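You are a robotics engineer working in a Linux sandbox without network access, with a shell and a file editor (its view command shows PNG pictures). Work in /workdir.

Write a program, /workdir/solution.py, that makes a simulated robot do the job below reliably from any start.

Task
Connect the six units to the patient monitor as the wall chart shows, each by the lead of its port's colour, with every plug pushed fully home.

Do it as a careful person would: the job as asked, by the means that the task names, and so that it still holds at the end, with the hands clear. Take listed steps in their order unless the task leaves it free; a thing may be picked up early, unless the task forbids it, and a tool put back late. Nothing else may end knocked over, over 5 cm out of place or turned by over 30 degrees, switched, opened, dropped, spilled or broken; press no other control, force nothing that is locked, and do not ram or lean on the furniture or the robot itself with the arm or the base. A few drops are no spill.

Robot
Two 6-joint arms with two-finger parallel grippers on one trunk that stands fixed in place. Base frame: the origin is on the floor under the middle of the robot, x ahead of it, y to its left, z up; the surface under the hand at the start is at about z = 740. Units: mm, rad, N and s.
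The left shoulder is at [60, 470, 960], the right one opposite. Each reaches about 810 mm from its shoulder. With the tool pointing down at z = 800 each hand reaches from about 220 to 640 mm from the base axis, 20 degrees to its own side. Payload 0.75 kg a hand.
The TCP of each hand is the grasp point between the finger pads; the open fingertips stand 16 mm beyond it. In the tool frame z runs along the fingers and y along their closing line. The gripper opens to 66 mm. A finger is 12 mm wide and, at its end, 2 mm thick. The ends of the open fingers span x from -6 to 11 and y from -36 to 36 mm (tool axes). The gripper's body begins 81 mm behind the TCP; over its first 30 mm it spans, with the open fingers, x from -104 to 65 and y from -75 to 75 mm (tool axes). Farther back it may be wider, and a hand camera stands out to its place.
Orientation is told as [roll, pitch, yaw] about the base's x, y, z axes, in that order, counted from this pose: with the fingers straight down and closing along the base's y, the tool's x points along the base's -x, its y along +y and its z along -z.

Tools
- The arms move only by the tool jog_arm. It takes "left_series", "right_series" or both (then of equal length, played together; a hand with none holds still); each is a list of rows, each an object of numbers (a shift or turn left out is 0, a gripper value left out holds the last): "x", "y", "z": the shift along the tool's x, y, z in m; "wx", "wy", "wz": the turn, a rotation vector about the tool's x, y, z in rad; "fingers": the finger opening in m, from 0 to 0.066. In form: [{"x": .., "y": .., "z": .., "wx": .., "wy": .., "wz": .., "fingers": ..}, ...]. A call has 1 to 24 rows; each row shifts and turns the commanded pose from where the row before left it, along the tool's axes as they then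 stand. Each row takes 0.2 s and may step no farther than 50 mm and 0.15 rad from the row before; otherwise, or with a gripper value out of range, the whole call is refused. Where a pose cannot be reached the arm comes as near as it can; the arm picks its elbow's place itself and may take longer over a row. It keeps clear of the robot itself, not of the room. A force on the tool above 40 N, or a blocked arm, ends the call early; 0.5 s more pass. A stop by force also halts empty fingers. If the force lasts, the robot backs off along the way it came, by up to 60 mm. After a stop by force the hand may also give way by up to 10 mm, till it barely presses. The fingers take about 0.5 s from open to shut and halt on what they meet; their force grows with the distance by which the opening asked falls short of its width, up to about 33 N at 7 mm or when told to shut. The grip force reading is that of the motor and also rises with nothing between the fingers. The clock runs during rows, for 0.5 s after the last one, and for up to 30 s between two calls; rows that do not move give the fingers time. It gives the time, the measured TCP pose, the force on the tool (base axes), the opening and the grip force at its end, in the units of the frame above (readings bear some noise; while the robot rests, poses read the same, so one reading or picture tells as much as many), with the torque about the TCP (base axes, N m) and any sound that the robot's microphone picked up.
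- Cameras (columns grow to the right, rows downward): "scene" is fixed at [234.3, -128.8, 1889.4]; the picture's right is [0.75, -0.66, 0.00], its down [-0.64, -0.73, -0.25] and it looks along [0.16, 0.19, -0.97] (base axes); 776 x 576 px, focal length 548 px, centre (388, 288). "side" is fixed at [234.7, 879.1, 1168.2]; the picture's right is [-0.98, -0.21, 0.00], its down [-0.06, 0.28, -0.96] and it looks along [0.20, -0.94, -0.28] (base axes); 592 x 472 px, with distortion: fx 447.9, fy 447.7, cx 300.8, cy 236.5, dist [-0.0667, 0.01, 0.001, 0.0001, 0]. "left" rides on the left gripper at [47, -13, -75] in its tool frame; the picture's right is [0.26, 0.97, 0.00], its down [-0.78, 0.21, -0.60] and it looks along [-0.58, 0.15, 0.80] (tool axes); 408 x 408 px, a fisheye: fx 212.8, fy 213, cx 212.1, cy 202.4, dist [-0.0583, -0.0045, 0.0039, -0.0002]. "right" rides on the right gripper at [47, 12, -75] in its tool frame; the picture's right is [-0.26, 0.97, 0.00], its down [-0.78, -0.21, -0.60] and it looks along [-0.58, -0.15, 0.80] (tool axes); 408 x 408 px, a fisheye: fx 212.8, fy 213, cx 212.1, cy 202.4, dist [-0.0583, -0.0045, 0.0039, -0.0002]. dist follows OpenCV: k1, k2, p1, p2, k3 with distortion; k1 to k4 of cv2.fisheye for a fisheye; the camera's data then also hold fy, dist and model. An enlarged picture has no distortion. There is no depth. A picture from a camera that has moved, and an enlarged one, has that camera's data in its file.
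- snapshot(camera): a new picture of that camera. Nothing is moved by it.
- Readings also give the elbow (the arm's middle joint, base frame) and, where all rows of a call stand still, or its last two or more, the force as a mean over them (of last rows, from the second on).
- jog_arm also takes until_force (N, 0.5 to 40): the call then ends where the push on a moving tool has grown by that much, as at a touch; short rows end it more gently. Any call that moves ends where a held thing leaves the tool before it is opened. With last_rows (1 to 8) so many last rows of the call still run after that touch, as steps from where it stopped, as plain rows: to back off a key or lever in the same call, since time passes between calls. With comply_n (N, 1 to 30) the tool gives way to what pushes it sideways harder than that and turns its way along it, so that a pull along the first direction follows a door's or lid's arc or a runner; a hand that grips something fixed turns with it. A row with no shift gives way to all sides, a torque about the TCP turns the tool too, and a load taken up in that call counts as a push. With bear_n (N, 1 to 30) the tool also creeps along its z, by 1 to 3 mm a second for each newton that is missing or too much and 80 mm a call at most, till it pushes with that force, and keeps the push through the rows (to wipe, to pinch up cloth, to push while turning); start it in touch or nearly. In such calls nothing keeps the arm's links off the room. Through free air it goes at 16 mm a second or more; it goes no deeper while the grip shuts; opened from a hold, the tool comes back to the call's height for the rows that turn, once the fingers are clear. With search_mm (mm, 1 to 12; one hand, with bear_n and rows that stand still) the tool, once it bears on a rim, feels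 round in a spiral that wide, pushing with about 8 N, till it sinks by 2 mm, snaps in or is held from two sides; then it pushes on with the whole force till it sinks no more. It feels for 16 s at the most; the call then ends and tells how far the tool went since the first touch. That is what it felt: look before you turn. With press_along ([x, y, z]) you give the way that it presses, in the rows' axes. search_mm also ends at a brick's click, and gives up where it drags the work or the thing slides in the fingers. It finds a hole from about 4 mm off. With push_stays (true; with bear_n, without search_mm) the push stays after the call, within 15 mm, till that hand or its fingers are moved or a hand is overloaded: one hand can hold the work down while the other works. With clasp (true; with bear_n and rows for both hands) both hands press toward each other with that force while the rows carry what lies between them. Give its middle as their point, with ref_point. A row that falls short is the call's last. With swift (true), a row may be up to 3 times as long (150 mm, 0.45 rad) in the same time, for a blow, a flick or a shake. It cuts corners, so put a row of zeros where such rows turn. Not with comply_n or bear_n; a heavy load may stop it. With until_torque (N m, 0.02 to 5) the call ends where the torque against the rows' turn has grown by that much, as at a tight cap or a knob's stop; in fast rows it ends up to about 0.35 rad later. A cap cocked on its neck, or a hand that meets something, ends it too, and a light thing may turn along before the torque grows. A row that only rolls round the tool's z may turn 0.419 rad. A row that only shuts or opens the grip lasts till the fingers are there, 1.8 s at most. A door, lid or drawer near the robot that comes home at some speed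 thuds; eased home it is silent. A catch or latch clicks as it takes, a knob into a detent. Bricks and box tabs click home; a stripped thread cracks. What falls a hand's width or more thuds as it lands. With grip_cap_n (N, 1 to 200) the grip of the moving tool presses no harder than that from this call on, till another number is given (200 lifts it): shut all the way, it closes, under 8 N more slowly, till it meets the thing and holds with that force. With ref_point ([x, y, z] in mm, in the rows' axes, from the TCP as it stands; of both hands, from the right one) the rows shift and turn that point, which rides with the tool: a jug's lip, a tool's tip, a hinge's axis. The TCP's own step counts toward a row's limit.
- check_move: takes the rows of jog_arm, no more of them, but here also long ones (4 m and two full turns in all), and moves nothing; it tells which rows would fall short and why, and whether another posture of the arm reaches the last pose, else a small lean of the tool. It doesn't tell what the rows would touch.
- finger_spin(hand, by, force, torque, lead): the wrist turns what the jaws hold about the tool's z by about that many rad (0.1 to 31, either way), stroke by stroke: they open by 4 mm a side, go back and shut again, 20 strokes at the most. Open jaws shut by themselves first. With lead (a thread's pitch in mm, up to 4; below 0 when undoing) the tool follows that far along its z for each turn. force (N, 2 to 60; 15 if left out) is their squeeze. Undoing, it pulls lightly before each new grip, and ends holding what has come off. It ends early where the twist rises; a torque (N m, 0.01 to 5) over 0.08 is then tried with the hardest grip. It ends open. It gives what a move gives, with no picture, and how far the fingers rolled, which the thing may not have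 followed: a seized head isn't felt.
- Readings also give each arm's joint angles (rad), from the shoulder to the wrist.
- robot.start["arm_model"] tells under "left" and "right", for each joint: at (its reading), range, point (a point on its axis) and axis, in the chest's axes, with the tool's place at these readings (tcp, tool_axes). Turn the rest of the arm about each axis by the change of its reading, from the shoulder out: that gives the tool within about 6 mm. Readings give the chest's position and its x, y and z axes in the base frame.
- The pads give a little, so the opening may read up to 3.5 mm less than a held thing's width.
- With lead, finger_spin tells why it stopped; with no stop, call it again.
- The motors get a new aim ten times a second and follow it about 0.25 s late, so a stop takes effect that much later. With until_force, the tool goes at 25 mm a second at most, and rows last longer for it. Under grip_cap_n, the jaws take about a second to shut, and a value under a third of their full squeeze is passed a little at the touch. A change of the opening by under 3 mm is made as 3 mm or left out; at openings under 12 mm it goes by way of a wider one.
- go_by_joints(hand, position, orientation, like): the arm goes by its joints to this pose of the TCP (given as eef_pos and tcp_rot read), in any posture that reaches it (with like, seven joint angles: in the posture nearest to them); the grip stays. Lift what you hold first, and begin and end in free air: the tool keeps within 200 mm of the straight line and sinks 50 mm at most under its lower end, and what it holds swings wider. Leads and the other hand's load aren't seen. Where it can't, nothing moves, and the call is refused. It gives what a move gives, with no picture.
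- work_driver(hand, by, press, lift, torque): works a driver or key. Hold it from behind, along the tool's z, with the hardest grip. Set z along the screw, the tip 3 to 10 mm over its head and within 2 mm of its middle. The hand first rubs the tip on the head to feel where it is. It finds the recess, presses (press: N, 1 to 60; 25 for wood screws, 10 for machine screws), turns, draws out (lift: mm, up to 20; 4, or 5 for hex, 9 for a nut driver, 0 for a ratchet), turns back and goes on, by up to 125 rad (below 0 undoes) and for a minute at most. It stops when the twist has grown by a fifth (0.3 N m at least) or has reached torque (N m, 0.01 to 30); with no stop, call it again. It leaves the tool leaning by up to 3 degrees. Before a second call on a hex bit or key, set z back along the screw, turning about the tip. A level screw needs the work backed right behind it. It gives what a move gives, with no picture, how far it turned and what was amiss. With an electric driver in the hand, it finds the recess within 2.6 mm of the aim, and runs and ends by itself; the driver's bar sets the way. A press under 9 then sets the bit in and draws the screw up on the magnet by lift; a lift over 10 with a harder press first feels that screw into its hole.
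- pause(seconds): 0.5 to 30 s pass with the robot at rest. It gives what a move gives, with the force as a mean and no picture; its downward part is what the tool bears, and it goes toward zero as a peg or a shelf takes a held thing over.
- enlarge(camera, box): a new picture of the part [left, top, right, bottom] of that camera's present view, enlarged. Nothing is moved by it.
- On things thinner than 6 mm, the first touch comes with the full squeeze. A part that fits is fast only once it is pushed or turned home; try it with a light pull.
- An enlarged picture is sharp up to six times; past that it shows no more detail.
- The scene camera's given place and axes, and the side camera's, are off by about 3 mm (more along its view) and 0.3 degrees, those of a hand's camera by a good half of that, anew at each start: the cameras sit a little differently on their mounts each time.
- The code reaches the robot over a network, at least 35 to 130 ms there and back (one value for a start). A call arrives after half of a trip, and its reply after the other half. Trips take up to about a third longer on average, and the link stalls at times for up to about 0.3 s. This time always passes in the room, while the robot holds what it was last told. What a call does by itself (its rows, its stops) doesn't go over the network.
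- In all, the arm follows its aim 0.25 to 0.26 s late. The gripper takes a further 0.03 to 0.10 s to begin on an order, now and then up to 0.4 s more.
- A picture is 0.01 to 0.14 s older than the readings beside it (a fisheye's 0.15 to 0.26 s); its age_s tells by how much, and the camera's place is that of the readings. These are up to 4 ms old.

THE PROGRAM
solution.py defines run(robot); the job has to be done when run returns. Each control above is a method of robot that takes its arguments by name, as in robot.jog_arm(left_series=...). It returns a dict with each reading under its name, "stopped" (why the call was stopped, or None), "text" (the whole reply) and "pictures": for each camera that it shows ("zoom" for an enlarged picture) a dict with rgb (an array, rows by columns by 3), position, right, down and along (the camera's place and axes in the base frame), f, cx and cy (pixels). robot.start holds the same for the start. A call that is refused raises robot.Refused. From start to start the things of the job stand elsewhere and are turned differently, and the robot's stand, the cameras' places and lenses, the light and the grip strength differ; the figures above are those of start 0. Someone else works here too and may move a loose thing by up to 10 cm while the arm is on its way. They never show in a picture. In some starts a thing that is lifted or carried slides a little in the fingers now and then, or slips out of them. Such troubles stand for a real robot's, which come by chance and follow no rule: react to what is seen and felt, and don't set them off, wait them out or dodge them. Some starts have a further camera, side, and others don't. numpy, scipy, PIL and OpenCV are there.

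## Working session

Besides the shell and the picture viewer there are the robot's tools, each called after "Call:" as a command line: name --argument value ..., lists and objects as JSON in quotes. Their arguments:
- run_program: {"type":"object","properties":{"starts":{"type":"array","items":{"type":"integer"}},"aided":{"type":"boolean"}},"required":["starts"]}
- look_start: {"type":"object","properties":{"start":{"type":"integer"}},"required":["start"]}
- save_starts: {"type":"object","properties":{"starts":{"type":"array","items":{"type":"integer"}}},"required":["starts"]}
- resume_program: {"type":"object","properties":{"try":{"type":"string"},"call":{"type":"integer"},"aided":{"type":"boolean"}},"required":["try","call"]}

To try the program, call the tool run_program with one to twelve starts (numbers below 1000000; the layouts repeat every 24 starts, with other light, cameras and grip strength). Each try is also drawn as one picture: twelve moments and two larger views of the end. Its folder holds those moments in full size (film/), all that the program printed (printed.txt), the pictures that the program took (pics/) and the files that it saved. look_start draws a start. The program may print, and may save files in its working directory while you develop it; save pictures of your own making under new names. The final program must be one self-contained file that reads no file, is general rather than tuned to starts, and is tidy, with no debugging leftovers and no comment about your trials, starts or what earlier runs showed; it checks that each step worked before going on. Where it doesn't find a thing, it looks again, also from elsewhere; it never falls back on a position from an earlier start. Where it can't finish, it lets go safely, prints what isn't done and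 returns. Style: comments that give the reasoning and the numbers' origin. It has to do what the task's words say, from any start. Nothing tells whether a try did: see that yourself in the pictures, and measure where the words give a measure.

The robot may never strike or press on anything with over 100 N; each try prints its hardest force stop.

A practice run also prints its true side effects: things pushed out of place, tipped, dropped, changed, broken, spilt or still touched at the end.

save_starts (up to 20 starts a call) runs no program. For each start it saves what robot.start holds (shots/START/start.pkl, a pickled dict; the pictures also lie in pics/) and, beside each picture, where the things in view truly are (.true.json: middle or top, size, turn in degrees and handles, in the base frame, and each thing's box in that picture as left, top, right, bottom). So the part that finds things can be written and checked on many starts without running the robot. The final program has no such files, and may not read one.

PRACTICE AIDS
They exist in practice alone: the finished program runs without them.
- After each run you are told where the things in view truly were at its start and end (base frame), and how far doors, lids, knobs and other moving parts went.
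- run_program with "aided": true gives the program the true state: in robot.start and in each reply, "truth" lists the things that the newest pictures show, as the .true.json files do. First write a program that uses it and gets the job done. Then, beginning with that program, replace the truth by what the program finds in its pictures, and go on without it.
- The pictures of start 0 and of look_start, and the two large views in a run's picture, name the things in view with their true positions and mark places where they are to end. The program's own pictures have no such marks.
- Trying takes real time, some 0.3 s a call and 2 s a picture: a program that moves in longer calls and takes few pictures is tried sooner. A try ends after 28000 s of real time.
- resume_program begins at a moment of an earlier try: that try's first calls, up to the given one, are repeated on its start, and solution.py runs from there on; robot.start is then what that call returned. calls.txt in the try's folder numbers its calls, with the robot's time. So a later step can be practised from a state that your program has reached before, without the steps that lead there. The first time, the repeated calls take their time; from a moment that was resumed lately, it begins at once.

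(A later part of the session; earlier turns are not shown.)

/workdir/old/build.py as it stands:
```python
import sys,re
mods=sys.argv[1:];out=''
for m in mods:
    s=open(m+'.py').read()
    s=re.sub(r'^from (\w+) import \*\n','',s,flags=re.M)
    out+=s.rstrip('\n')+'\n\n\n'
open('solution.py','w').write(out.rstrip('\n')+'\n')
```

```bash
def main(robot):
    if robot.start['time']>1: B=again(robot)
    else:
        B=Job(robot);B.prepare();save(B)
    try:
        if not hasattr(B,'sequence'):
            B.survey=None;B.loose={};B.back_up_devices();B.sequence=B.order();note('ORDER',B.sequence)
        for _ in range(2): B.work(B.sequence)
        save(B)
        for k in sorted(B.home,key=lambda k:B.port(*k)[1,3]): B.check(*k)
        for y in (-300,0,300): B.overlook(y)
        B.park(B.busy)
    except Abort: pass
    finally: print('home',len(B.home))
E
cat > t19.py <<'E'
from rec import *
import time
for s in map(int,sys.argv[1:]):
    R=Rec('027_start%d'%s);B=R.state(9999)
    yaw=np.median([yaw_of(T) for T in B.devices.values()]);F=upright(B.devices['monitor'][:3,3],yaw)
    xs={n:apply(inv(F)@T,[[110,-34,0],[110,34,0]])[:,0].max() for n,T in B.devices.items()};far=max(xs.values())
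    for n in COLOURS: B.devices[n]=along(B.devices[n],far-xs[n])
    B.devices['monitor']=along(F,far-110);B.loose=B.found;B.clutter=lambda c,spots:np.zeros(len(spots))
    print('start',s,eul(B.devices['monitor']).round())
    for c in COLOURS:
        if not B.found.get(c): continue
        for p,n in B.pairs(c,B.found[c][:2]):
            t=time.time();w=B.way_in(c,p,n) or B.way_round(c,p,n,1.5)
            if not w or w.spot is not None: print('  ',c,n,eul(p)[[0,1,5]].round(),w and (w.arm.hand,tuple(w.grip),eul(w.spot)[[0,1,5]].round()),'%.1fs'%(time.time()-t))
E
export OMP_NUM_THREADS=1; python3 build.py common e11; python3 t19.py 1 2 3 4 5 6 > /tmp/a.txt 2>&1 & python3 t19.py 7 8 9 10 11 12; wait; cat /tmp/a.txt
```

```text
1829 lines
start 7 [563.  37. 780.   0.   0.   3.]
   yellow monitor [395. 100.  98.] ('left', (20, False, 0, 1.5), array([396., 100.,  33.])) 0.1s
   green monitor [ 386. -277.  -62.] ('right', (20, False, 0, 1.5), array([ 407., -126.,  -57.])) 0.4s
   orange monitor [466.   8. -84.] ('left', (45, False, 0, 1.5), array([466., -22.,   3.])) 0.1s
   orange orange [421.   4. -84.] ('left', (20, False, 0, 1.5), array([402., -27., -27.])) 0.2s
start 8 [525.  58. 780.   0.   0.   5.]
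   yellow monitor [346. -12. 126.] ('right', (20, False, 0, 1.5), array([366., -10.,   5.])) 0.2s
   yellow yellow [309. -38. 126.] ('right', (20, False, 0, 1.5), array([304., -39.,   5.])) 0.2s
   green monitor [ 372. -339.  -82.] ('right', (20, False, 0, 1.5), array([ 407., -125.,  -55.])) 0.6s
   black monitor [ 483. -287. -120.] ('right', (20, True, 0, 1.5), array([ 455., -320.,  -85.])) 0.1s
   orange monitor [ 467.   26. -118.] ('right', (20, True, 0, 1.5), array([435., -67., -25.])) 0.2s
   orange orange [ 426.   48. -118.] ('left', (20, False, 0, 1.5), array([430., -12.,   5.])) 0.4s
start 9 [533. -32. 780.   0.   0.  10.]
   yellow monitor [324.  19. 105.] ('right', (20, False, 0, 1.5), array([325.,  19.,  10.])) 0.1s
   yellow yellow [324.  19. 105.] ('right', (20, False, 0, 1.5), array([325.,  19.,  40.])) 0.2s
   red monitor [258. 215. 107.] ('left', (20, False, 0, 1.5), array([292., 221.,  70.])) 0.2s
   blue monitor [361. 242.  91.] ('left', (20, False, 0, 1.5), array([368., 152.,  70.])) 0.2s
   orange monitor [462.   5. -65.] ('right', (0, False, 12, 1.5), array([441., -90., -20.])) 0.1s
   orange orange [421. -15. -65.] ('left', (20, False, 0, 1.5), array([433., -44., -20.])) 0.2s
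start 10 [ 520. -153.  779.    0.    0.  -12.]
   yellow yellow [ 328. -159.   68.] ('right', (20, False, 0, 1.5), array([ 356., -134.,  -42.])) 1.0s
   red monitor [399. 224.  89.] ('left', (20, False, 0, 1.5), array([380., 136.,  78.])) 0.2s
   blue monitor [478. 153.  69.] ('left', (20, False, 0, 1.5), array([469.,  93.,  48.])) 0.1s
   orange monitor [ 429. -216. -121.] ('right', (20, True, 0, 1.5), array([ 399., -240., -102.])) 0.1s
   orange orange [ 390. -193. -120.] ('right', (20, True, 0, 1.5), array([ 377., -190.,  -72.])) 0.1s
start 11 [513. -42. 778.   0.   0.   8.]
   yellow yellow [316. -15.  80.] ('right', (20, False, 0, 1.5), array([311., -15.,  38.])) 0.1s
   blue monitor [376. 329.  79.] ('left', (20, False, 0, 1.5), array([354., 144.,  68.])) 0.3s
start 12 [520.  13. 779.   0.   0.  10.]
   yellow monitor [293.  21. 103.] ('right', (20, False, 0, 1.5), array([313.,  55.,  40.])) 0.1s
   yellow yellow [248.  10. 103.] ('right', (20, False, 0, 1.5), array([277.,  76.,  70.])) 0.3s
   orange monitor [391.  19. -77.] ('left', (20, False, 0, 1.5), array([385.,  18.,  10.])) 0.1s
   orange orange [391.  19. -77.] ('left', (20, False, 0, 1.5), array([385.,  18.,  10.])) 0.3s
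start 1 [505.  29. 779.   0.   0.  -7.]
   yellow monitor [350. 113.  91.] ('left', (20, False, 0, 1.5), array([382., 109.,  53.])) 0.1s
   black monitor [ 424. -240. -101.] ('right', (0, False, 12, 1.5), array([ 379., -174.,  -67.])) 0.1s
   orange monitor [390.   1. -91.] ('left', (20, False, 0, 1.5), array([401.,   0.,  -7.])) 0.1s
   orange orange [344.   2. -91.] ('left', (20, False, 0, 1.5), array([336.,   3., -37.])) 0.2s
start 2 [509. -23. 779.   0.   0.   9.]
   yellow monitor [ 332. -112.  127.] ('right', (20, False, 0, 1.5), array([352., -78., -21.])) 0.4s
   yellow yellow [ 332. -112.  127.] ('right', (20, False, 0, 1.5), array([315., -54.,   9.])) 0.8s
   blue monitor [346. 379.  94.] ('left', (20, False, 0, 1.5), array([379., 148.,  69.])) 0.4s
   orange monitor [ 430.  -44. -102.] ('right', (20, True, 0, 1.5), array([416., -77., -21.])) 0.1s
   orange orange [ 385.  -35. -102.] ('left', (20, False, 0, 1.5), array([377., -36., -51.])) 0.1s
start 3 [519.  10. 780.   0.   0.  -7.]
   yellow monitor [317.   8.  61.] ('left', (20, False, 0, 1.5), array([322.,   7.,  23.])) 0.1s
   blue monitor [452. 293. 116.] ('left', (20, False, 0, 1.5), array([445., 234.,  83.])) 0.1s
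   orange monitor [446.  51. -82.] ('left', (20, False, 0, 1.5), array([417.,  -6.,  -7.])) 0.1s
   orange orange [401.  44. -82.] ('left', (20, False, 0, 1.5), array([387.,  15.,  -7.])) 0.3s
start 4 [496. -19. 781.   0.   0. -14.]
   blue monitor [475. 338. 113.] ('left', (20, False, 0, 1.5), array([481., 336.,  76.])) 0.1s
   black black [ 288. -265. -126.] ('right', (20, False, 0, 1.5), array([ 305., -238., -104.])) 0.1s
   orange monitor [ 412.   67. -127.] ('left', (20, False, 0, 1.5), array([414.,  66.,  16.])) 0.2s
   orange orange [ 412.   67. -127.] ('left', (20, False, 0, 1.5), array([399.,   8., -14.])) 0.4s
start 5 [517.   9. 780.   0.   0. -12.]
   yellow monitor [341.  82.  68.] ('left', (20, False, 0, 1.5), array([333.,  83.,  48.])) 0.1s
   green monitor [ 331. -459. -111.] ('right', (20, False, 0, 1.5), array([ 310., -172.,  -72.])) 0.4s
   orange monitor [438.  -0. -90.] ('left', (20, False, 0, 1.5), array([402., -54., -12.])) 0.1s
   orange orange [393.  -1. -89.] ('left', (20, False, 0, 1.5), array([374., -28., -42.])) 0.2s
start 6 [496.  98. 780.   0.   0.  -3.]
   yellow monitor [312.  79. 105.] ('left', (20, False, 0, 1.5), array([299.,  79.,  57.])) 0.1s
   green monitor [ 399. -393. -115.] ('right', (20, False, 0, 1.5), array([ 384., -146.,  -63.])) 0.2s
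   black monitor [ 378. -235.  -74.] ('right', (20, False, 0, 1.5), array([ 384., -146.,  -63.])) 0.1s
   orange orange [398. 145. -82.] ('left', (20, False, 0, 1.5), array([395.,  85.,  27.])) 0.6s
```

```bash
cd /workdir && wc -l src/*.py exp/*.py && cat build.py
```

```text
  186 src/m1_geom.py
  427 src/m2_vision.py
  230 src/m3_arm.py
  141 src/m4_room.py
  229 src/m5_scene.py
  247 src/m6_ways.py
  270 src/m7_job.py
   31 exp/common.py
    8 exp/e10.py
   14 exp/e11.py
   21 exp/e4.py
    8 exp/e5.py
   11 exp/e6.py
    5 exp/e7.py
   15 exp/e8.py
   10 exp/e9.py
   45 exp/log.py
 1898 total
"""python3 build.py            -> final solution.py
   python3 build.py EXP        -> src + exp/log.py + exp/EXP.py (EXP defines main(robot))"""
import sys,re,glob
files=sorted(glob.glob('src/m*.py'))
if len(sys.argv)>1: files+=['exp/log.py']+['exp/%s.py'%e for e in sys.argv[1:]]
out=''
for f in files:
    s=open(f).read()
    s=re.sub(r'^from (\w+) import \*\n+','',s,flags=re.M)
    if len(sys.argv)==1: s=re.sub(r'^.*# DEV\n','',s,flags=re.M)
    out+=s.rstrip('\n')+'\n\n\n'
open('solution.py','w').write(out.rstrip('\n')+'\n')
compile(out,'solution.py','exec')
print(len(out.split('\n')),'lines')
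```

```bash
cd /workdir && cat src/m1_geom.py src/m3_arm.py
```

```text
import collections
import itertools

import cv2
import numpy as np
from scipy.spatial import ConvexHull
from scipy.spatial.transform import Rotation

# ---------------------------------------------------------------- the things
# Sizes are in mm, measured in calibrated pictures. A device's frame lies on its face at the middle of its
# port (of the row of ports, for the monitor), x into the device, z up. A plug's frame lies in the middle of
# its body, x towards the tip.
TABLE = 740.
PORT_HEIGHT = 40.
PLATE = (30., 26.)                  # the coloured plate round each port
ROW = {'yellow': 90., 'red': 54., 'blue': 18., 'green': -18., 'black': -54., 'orange': -90.}  # plates on the monitor
COLOURS = tuple(ROW)
BODY = np.array([14., 9., 7.])      # half sizes of a plug's body
RELIEF = 12.                        # the cone between body and cable
TIP = {'yellow': 30., 'red': 9., 'blue': 9., 'green': 13., 'black': 9.5, 'orange': 30.}
ROUND = ('yellow', 'black', 'orange')  # these tips go in at any roll


# ---------------------------------------------------------------- poses
def frame(R=np.eye(3), t=(0, 0, 0)):
    T = np.eye(4)
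    T[:3, :3], T[:3, 3] = R, t
    return T


def turn(v):
    return cv2.Rodrigues(np.array(v, float))[0]


def turn_of(R):
    return Rotation.from_matrix(R).as_rotvec()


def inv(T):
    return frame(T[:3, :3].T, -T[:3, :3].T @ T[:3, 3])


def apply(T, P):
    return np.asarray(P, float) @ T[:3, :3].T + T[:3, 3]


def norm(v):
    return np.linalg.norm(v, axis=-1)


def unit(v):
    return v / (norm(v)[..., None] + 1e-12)


def wrap(a):
    return (a + np.pi) % (2 * np.pi) - np.pi


def nudge(T, d):
    """T shifted by d[:3] and turned by d[3:], in its own axes."""
    return T @ frame(turn(d[3:]), d[:3])


def offset(A, B):
    """The nudge that takes A to B."""
    D = inv(A) @ B
    return np.r_[D[:3, 3], turn_of(D[:3, :3])]


def adjoint(T):
    """Rewrites a small nudge of the frame T as one of the frame that T is given in."""
    R = T[:3, :3]
    return np.block([[R, np.cross(T[:3, 3], R.T).T], [np.zeros((3, 3)), R]])


def shifted(T, d):
    return frame(T[:3, :3], T[:3, 3] + d)


def along(T, x, y=0., z=0.):
    return T @ frame(t=[x, y, z])


def upright(p, yaw):
    return frame(turn([0, 0, yaw]), p)


def yaw_of(T):
    return np.arctan2(T[1, 0], T[0, 0])


def roll_of(T):
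    return np.arctan2(T[2, 1], T[2, 2])


def rolled(T, angle):
    return T @ frame(turn([angle, 0, 0]))


def level(T):
    return upright(T[:3, 3], yaw_of(T))


def raised(T, height):
    return shifted(T, [0, 0, height])


def lattice(*axes):
    return np.array(list(itertools.product(*axes)), float)


def spread(*sigma):
    return np.diag(np.square(sigma))


# ---------------------------------------------------------------- the arms' geometry
# Link lengths, joint senses and ranges are those of robot.start["arm_model"].
DOWN = np.diag([-1., 1., -1.])
SHOULDER = {'left': np.array([60., 470., 960.]), 'right': np.array([60., -470., 960.])}
SENSE = {'left': np.array([-1., 1., 1., -1., 1., -1.]), 'right': np.ones(6)}
UPPER, FORE, HAND = np.array([59.55, 0., 300.]), 300., 199.75
LOW = np.array([-3.05, -1.81, .04, -3.05, -1.83, -3.05])
HIGH = np.array([3.05, 1.22, 3.10, 3.05, 2.19, 3.05])


def about(axis, angle):
    """Turns about a coordinate axis, for an array of angles."""
    i, j = (axis + 1) % 3, (axis + 2) % 3
    R = np.zeros(np.shape(angle) + (3, 3))
    R[..., axis, axis] = 1
    R[..., i, i] = R[..., j, j] = np.cos(angle)
    R[..., j, i] = np.sin(angle)
    R[..., i, j] = -R[..., j, i]
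    return R


def links(hand, q):
    """For joint angles q[..., 6]: a point on each joint's axis, these axes, the tool's axes and the TCP."""
    upper = about(2, q[..., 0]) @ about(1, q[..., 1])
    fore = upper @ about(1, q[..., 2]) @ about(2, q[..., 3])
    R = fore @ about(1, q[..., 4]) @ about(2, q[..., 5])
    elbow = SHOULDER[hand] + upper @ UPPER
    wrist = elbow + FORE * fore[..., 2]
    zero = 0 * elbow
    points = np.stack([zero + SHOULDER[hand]] * 2 + [elbow] + [wrist] * 3, -2)
    axes = np.stack([zero + [0, 0, 1], upper[..., 1], upper[..., 1], fore[..., 2], fore[..., 1], R[..., 2]], -2)
    return points, axes, R, wrist + HAND * R[..., 2]


def forward(hand, q):
    return frame(*links(hand, q)[2:])


def jacobian(hand, q):
    """The tool's nudge for each radian of each joint."""
    points, axes, R, tcp = links(hand, q)
    return np.vstack([R.T @ np.cross(axes, tcp - points).T, R.T @ axes.T])


def postures(hand, T):
    """The two elbow-up postures (wrist bent either way) that put the tool at T."""
    w = T[:3, 3] - HAND * T[:3, 2] - SHOULDER[hand]
    upper, lean = norm(UPPER), np.arctan2(UPPER[0], UPPER[2])
    c = (w @ w - upper ** 2 - FORE ** 2) / (2 * upper * FORE)
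    if abs(c) > .995:
        return []
    bend, waist = np.arccos(c), np.arctan2(w[1], w[0])
    shoulder = np.arctan2(np.hypot(w[0], w[1]), w[2]) - np.arctan2(FORE * np.sin(bend), upper + FORE * c) - lean
    M = (about(2, waist) @ about(1, shoulder + bend + lean)).T @ T[:3, :3]
    wrist = np.arccos(np.clip(M[2, 2], -1, 1))
    return [np.array([waist, shoulder, bend + lean, np.arctan2(s * M[1, 2], s * M[0, 2]), s * wrist,
                      np.arctan2(s * M[2, 1], -s * M[2, 0])]) for s in (1, -1)]


def nearest(hand, T, q):
    return min((q + wrap(s - q) for s in postures(hand, T)), key=lambda s: np.abs(s - q).sum(), default=None)


def weight_torque(hand, q):
    """N m that gravity puts on each joint, from rough masses (kg) of upper arm, forearm and hand."""
    points, axes, R, tcp = links(hand, q)
    torque = np.zeros(6)
    for mass, place, joints in ((.8, .3 * points[1] + .7 * points[2], 2), (.75, .47 * points[2] + .53 * points[3], 3),
                                (1., tcp - 110 * R[:, 2] - 10 * R[:, 0], 6)):
        torque[:joints] += (np.cross(place - points, [0, 0, -9.81e-3 * mass]) * axes).sum(1)[:joints]
    return torque
from m2_vision import *

# ---------------------------------------------------------------- driving an arm
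# The joints are springs with friction. Fitted to command minus reading over many postures: the sag for each
# N m of weight, and the play that friction adds either way (a fixed part, and one for each N m), all in rad.
SAG = np.array([0, 2.2, 2., 12, 5, 0]) / 1e3
PLAY = np.array([2., 3.5, 4.5, 3, 3.5, 3.7]) / 1e3
PLAY_PER_TORQUE = np.array([0, 1.25, 1.2, 0, 0, 0]) / 1e3


class Trouble(Exception):
    """A step did not work; the job goes on by another way."""


class Arm:
    """One arm. q and pose are true values: the readings plus the joints' zero errors (offsets)."""

    def __init__(self, robot, hand):
        self.robot, self.hand, self.side = robot, hand, np.sign(SHOULDER[hand][1])
        self.offsets = np.zeros(6)
        self.read(robot.start)
        self.given_mount = self.mount = inv(self.pose) @ camera_pose(robot.start['pictures'][hand])
        self.lens = robot.start['pictures'][hand]
        self.aim = self.readings.copy()  # the command, as joint readings
        self.slack = np.zeros(6)         # where each joint stands within its play
        self.held = None                 # the pose of a held plug in the tool frame

    @property
    def q(self):
        return self.readings + self.offsets

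    @property
    def pose(self):
        return forward(self.hand, self.q)

    def read(self, reply):
        """The pose reading is finer than the joint readings, which only settle the wrist's posture."""
        h = self.hand
        pose = frame(Rotation.from_euler('xyz', reply[h + '_tcp_rot']).as_matrix() @ DOWN, reply[h + '_eef_pos'])
        q = np.array(reply[h + '_joint angles'])[[0, 1, 3, 4, 5, 6]] * SENSE[h]
        scale = np.array([1, 1, 1, 300, 300, 300])
        J = jacobian(h, q) * scale[:, None]
        self.readings = q + np.linalg.solve(J.T @ J + 900 * np.eye(6), J.T @ (scale * offset(forward(h, q), pose)))
        self.opening = reply[h + '_grip_width']
        self.force = np.array(reply.get(h + '_mean force', reply[h + '_ft_force']), float)
        self.reply = reply

    def give(self, q):
        torque = weight_torque(self.hand, q)
        return -SAG * torque, .9 * (PLAY + PLAY_PER_TORQUE * np.abs(torque))

    def send(self, aims, rest=1, fingers=None):
        """Runs through joint commands as rows, then rests. A stop by force raises Trouble."""
        aims = list(aims) + [aims[-1] if len(aims) else self.aim] * rest
        while aims:
            # A call that ends with a straight wrist lets its two roll joints wander, so none is cut there.
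            count = len(aims) if len(aims) <= 24 else max(range(16, 25), key=lambda n: min(abs(aims[n - 1][4]), .3))
            rows = []
            for aim in aims[:count]:
                step = offset(forward(self.hand, self.aim), forward(self.hand, aim)) / [1e3, 1e3, 1e3, 1, 1, 1]
                rows.append(dict(zip(('x', 'y', 'z', 'wx', 'wy', 'wz'), step.round(7).tolist())))
                play = self.give(aim)[1]
                self.slack, self.aim = np.clip(self.slack + aim - self.aim, -play, play), aim
            if fingers is not None:
                rows[0]['fingers'] = fingers / 1e3
            self.move(self.robot.jog_arm, **{self.hand + '_series': rows})
            aims = aims[count:]

    def steps(self, aims, stride):
        """The joint path through aims, cut into rows of at most stride mm and 0.13 rad."""
        path = [self.aim]
        for aim in aims:
            start = path[-1]
            for n in itertools.count(int(np.abs(aim - start).max() / .2) + 1):
                qs = np.linspace(start, aim, n + 1)
                R, tcp = links(self.hand, qs)[2:]
                if norm(np.diff(tcp, axis=0)).max() < stride and norm(np.diff(R, axis=0)).max() < .1:
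                    break
            path += list(qs[1:])
        return path[1:]

    def swing(self, route, stride=44, **options):
        """Goes through free air by straight stretches in joint space."""
        aims, last = [], self.q
        for q in route:
            sag, play = self.give(q)
            aims.append(q - self.offsets + sag + play * np.clip((q - last) / .02, -1, 1))
            last = q
        self.send(self.steps(aims, stride), **options)

    def follow(self, q, poses):
        """Postures along straight lines from the posture q through the poses; None where the arm cannot follow."""
        path = [q]
        for T in poses:
            start = forward(self.hand, path[-1])
            d = offset(start, T)
            n = int(max(norm(d[:3]) / 15, norm(d[3:]) / .08)) + 1
            for i in range(n):
                path.append(nearest(self.hand, nudge(start, d * (i + 1) / n), path[-1]))
                if path[-1] is None or not self.within(path[-1], .03):
                    return None
        return path[1:]

    def aims_to(self, T):
        """Commands that go straight to T. They keep the present lead over the arm, and take up the play of each
        joint that has to turn back, so that the tool does not drift sideways while that joint sticks."""
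        aims, last, slack, path = [], self.q, self.slack, self.follow(self.q, [T])
        if path is None:
            raise Trouble(f'the {self.hand} arm cannot follow a line')
        lead = self.aim - self.q - self.give(self.q)[0] - slack
        for q in path:
            sag, play = self.give(q)
            slack = slack + (play * np.sign(q - last) - slack) * ramp(np.abs(q - last), .0008, .002)
            aims.append(q + lead + sag + slack)
            last = q
        return aims

    def glide(self, T, stride=16, **options):
        self.send(self.steps(self.aims_to(T), stride), **options)

    def creep(self, T):
        """A short move to T. Rows scatter by a millimetre or two; an absolute command hardly does."""
        self.command(self.aims_to(T)[-1])

    def grip(self, opening):
        self.send([], rest=4, fingers=opening)

    def command(self, aim):
        """Sets the joints' command outright, after which it is known exactly."""
        T, play = forward(self.hand, aim), self.give(aim)[1]
        angles = Rotation.from_matrix(T[:3, :3] @ DOWN).as_euler('xyz')
        self.slack, self.aim = np.clip(self.slack + aim - self.aim, -play, play), aim
        self.move(self.robot.go_by_joints, hand=self.hand, position=T[:3, 3].tolist(), orientation=angles.tolist(),
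                  like=np.insert(aim * SENSE[self.hand], 2, 0).tolist())

    def relax(self):
        """Takes the command back to where the arm is, so that it stops pushing and will not spring forward."""
        self.command(self.readings + self.give(self.q)[0])
        self.slack = np.zeros(6)

    def move(self, control, **arguments):
        try:
            self.read(control(**arguments))
        except self.robot.Refused as refusal:
            raise Trouble(f'a move of the {self.hand} arm was refused: {refusal}') from None
        short = any('out of reach' in key for key in self.reply)
        if self.reply['stopped'] or short or np.abs(self.aim - self.readings).max() > .6:
            raise Trouble(f'the {self.hand} arm was stopped: {self.reply["stopped"] or "out of reach"}')

    def within(self, q, margin=.1):
        readings = q - self.offsets
        return ((readings > LOW + margin) & (readings < HIGH - margin)).all(-1) & (np.abs(q[..., 4]) < 1.85)

    def postures(self, T):
        options = (wrap(q - self.offsets) + self.offsets for q in postures(self.hand, T))
        return [q for q in options if self.within(q)]

    def view(self, point=None, radius=40):
        """The whole fisheye picture, or an enlarged one of radius mm round a point."""
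        if point is None:
            return View(self.robot.snapshot(camera=self.hand)['pictures'][self.hand], self)
        # The enlargement is a flat picture that takes in all of the box, so the box is found from its corners.
        lens = View(self.lens, self)
        middle = apply(inv(lens.pose), point)
        reach = radius * norm(middle) / middle[2]
        corners = middle + reach * np.array([[-1, -1, 0], [-1, 1, 0], [1, -1, 0], [1, 1, 0]])
        corners = lens.project(apply(lens.pose, corners))
        width = int(lens.size.min())
        half = int(np.clip(np.abs(corners - corners.mean(0)).mean(), width / 12, width / 4))
        u, v = np.clip(corners.mean(0), half + width / 9, width * 8 / 9 - half).astype(int).tolist()
        reply = self.robot.enlarge(camera=self.hand, box=[u - half, v - half, u + half, v + half])
        return View(reply['pictures']['zoom'], self)


class Push:
    """A straight push: takes a frame of the tool (its nose) along the x axis of the frame line."""
    SOFTNESS = np.array([14., 3, 4, 14, 6, 14]) / 1e3  # rad that each joint gives to a N m
    WAIST_LEAD = .095                                  # at 0.12 rad the robot takes the arm for blocked

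    def __init__(self, arm, nose, line):
        self.arm, self.nose, self.line = arm, nose, line
        self.lead = arm.aim - arm.q

    @property
    def point(self):
        return (self.arm.pose @ self.nose)[:3, 3]

    @property
    def tip(self):
        return apply(inv(self.line), self.point)

    def pose(self, depth):
        return along(self.line, depth) @ inv(self.nose)

    def posture(self, depth):
        q = nearest(self.arm.hand, self.pose(depth), self.arm.q)
        if q is None:
            raise Trouble(f'the {self.arm.hand} arm cannot reach so far')
        return q

    def line_up(self, gaps):
        """In even steps forward the joints' friction stays the same, and the lead that it takes can be learnt."""
        self.arm.glide(self.pose(-gaps[0]))
        self.arm.creep(self.pose(-gaps[1]))
        self.lead = self.arm.aim - self.arm.q
        for gap in gaps[2:]:
            self.arm.command(self.posture(-gap) + self.lead)
            self.lead += .5 * (self.arm.aim - self.arm.q - self.lead)
            note('   gap', gap, self.tip.round(1))  # DEV

    def step(self, length, force, slant=0.):
        """Goes on by length, pressing with force (and slant times as much to the left); gives the way made.

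        The waist is twenty times softer than the arm is along its reach, so a command straight ahead would press
        away from the shoulder. Each joint is therefore led by what it gives under the force. What the waist may
        not take of it is made up along the reach.
        """
        depth, point = self.tip[0], self.point
        points, axes, _, _ = links(self.arm.hand, self.arm.q)
        give = self.SOFTNESS[:, None] * np.cross(axes, point - points) * force / 1e3
        outward = (point - points[0]) * [1, 1, 0]
        straight, reaching = give @ self.line[:3, :3] @ [1, slant, 0], give @ outward / (outward @ self.line[:3, 0])
        share = self.WAIST_LEAD / max(abs(straight[0]), self.WAIST_LEAD)
        self.arm.command(self.posture(depth + length) + self.lead + share * straight + (1 - share) * reaching)
        note('   push', length, force, eul(inv(self.line) @ self.arm.pose @ self.nose).round(1), (self.arm.force @ self.line[:3, :3]).round(), '%.2f' % share, self.arm.opening, *extra(self.arm.reply))  # DEV
        return self.tip[0] - depth

    def withdraw(self, length):
        self.arm.relax()
        self.arm.glide(self.pose(self.tip[0] - length))
```

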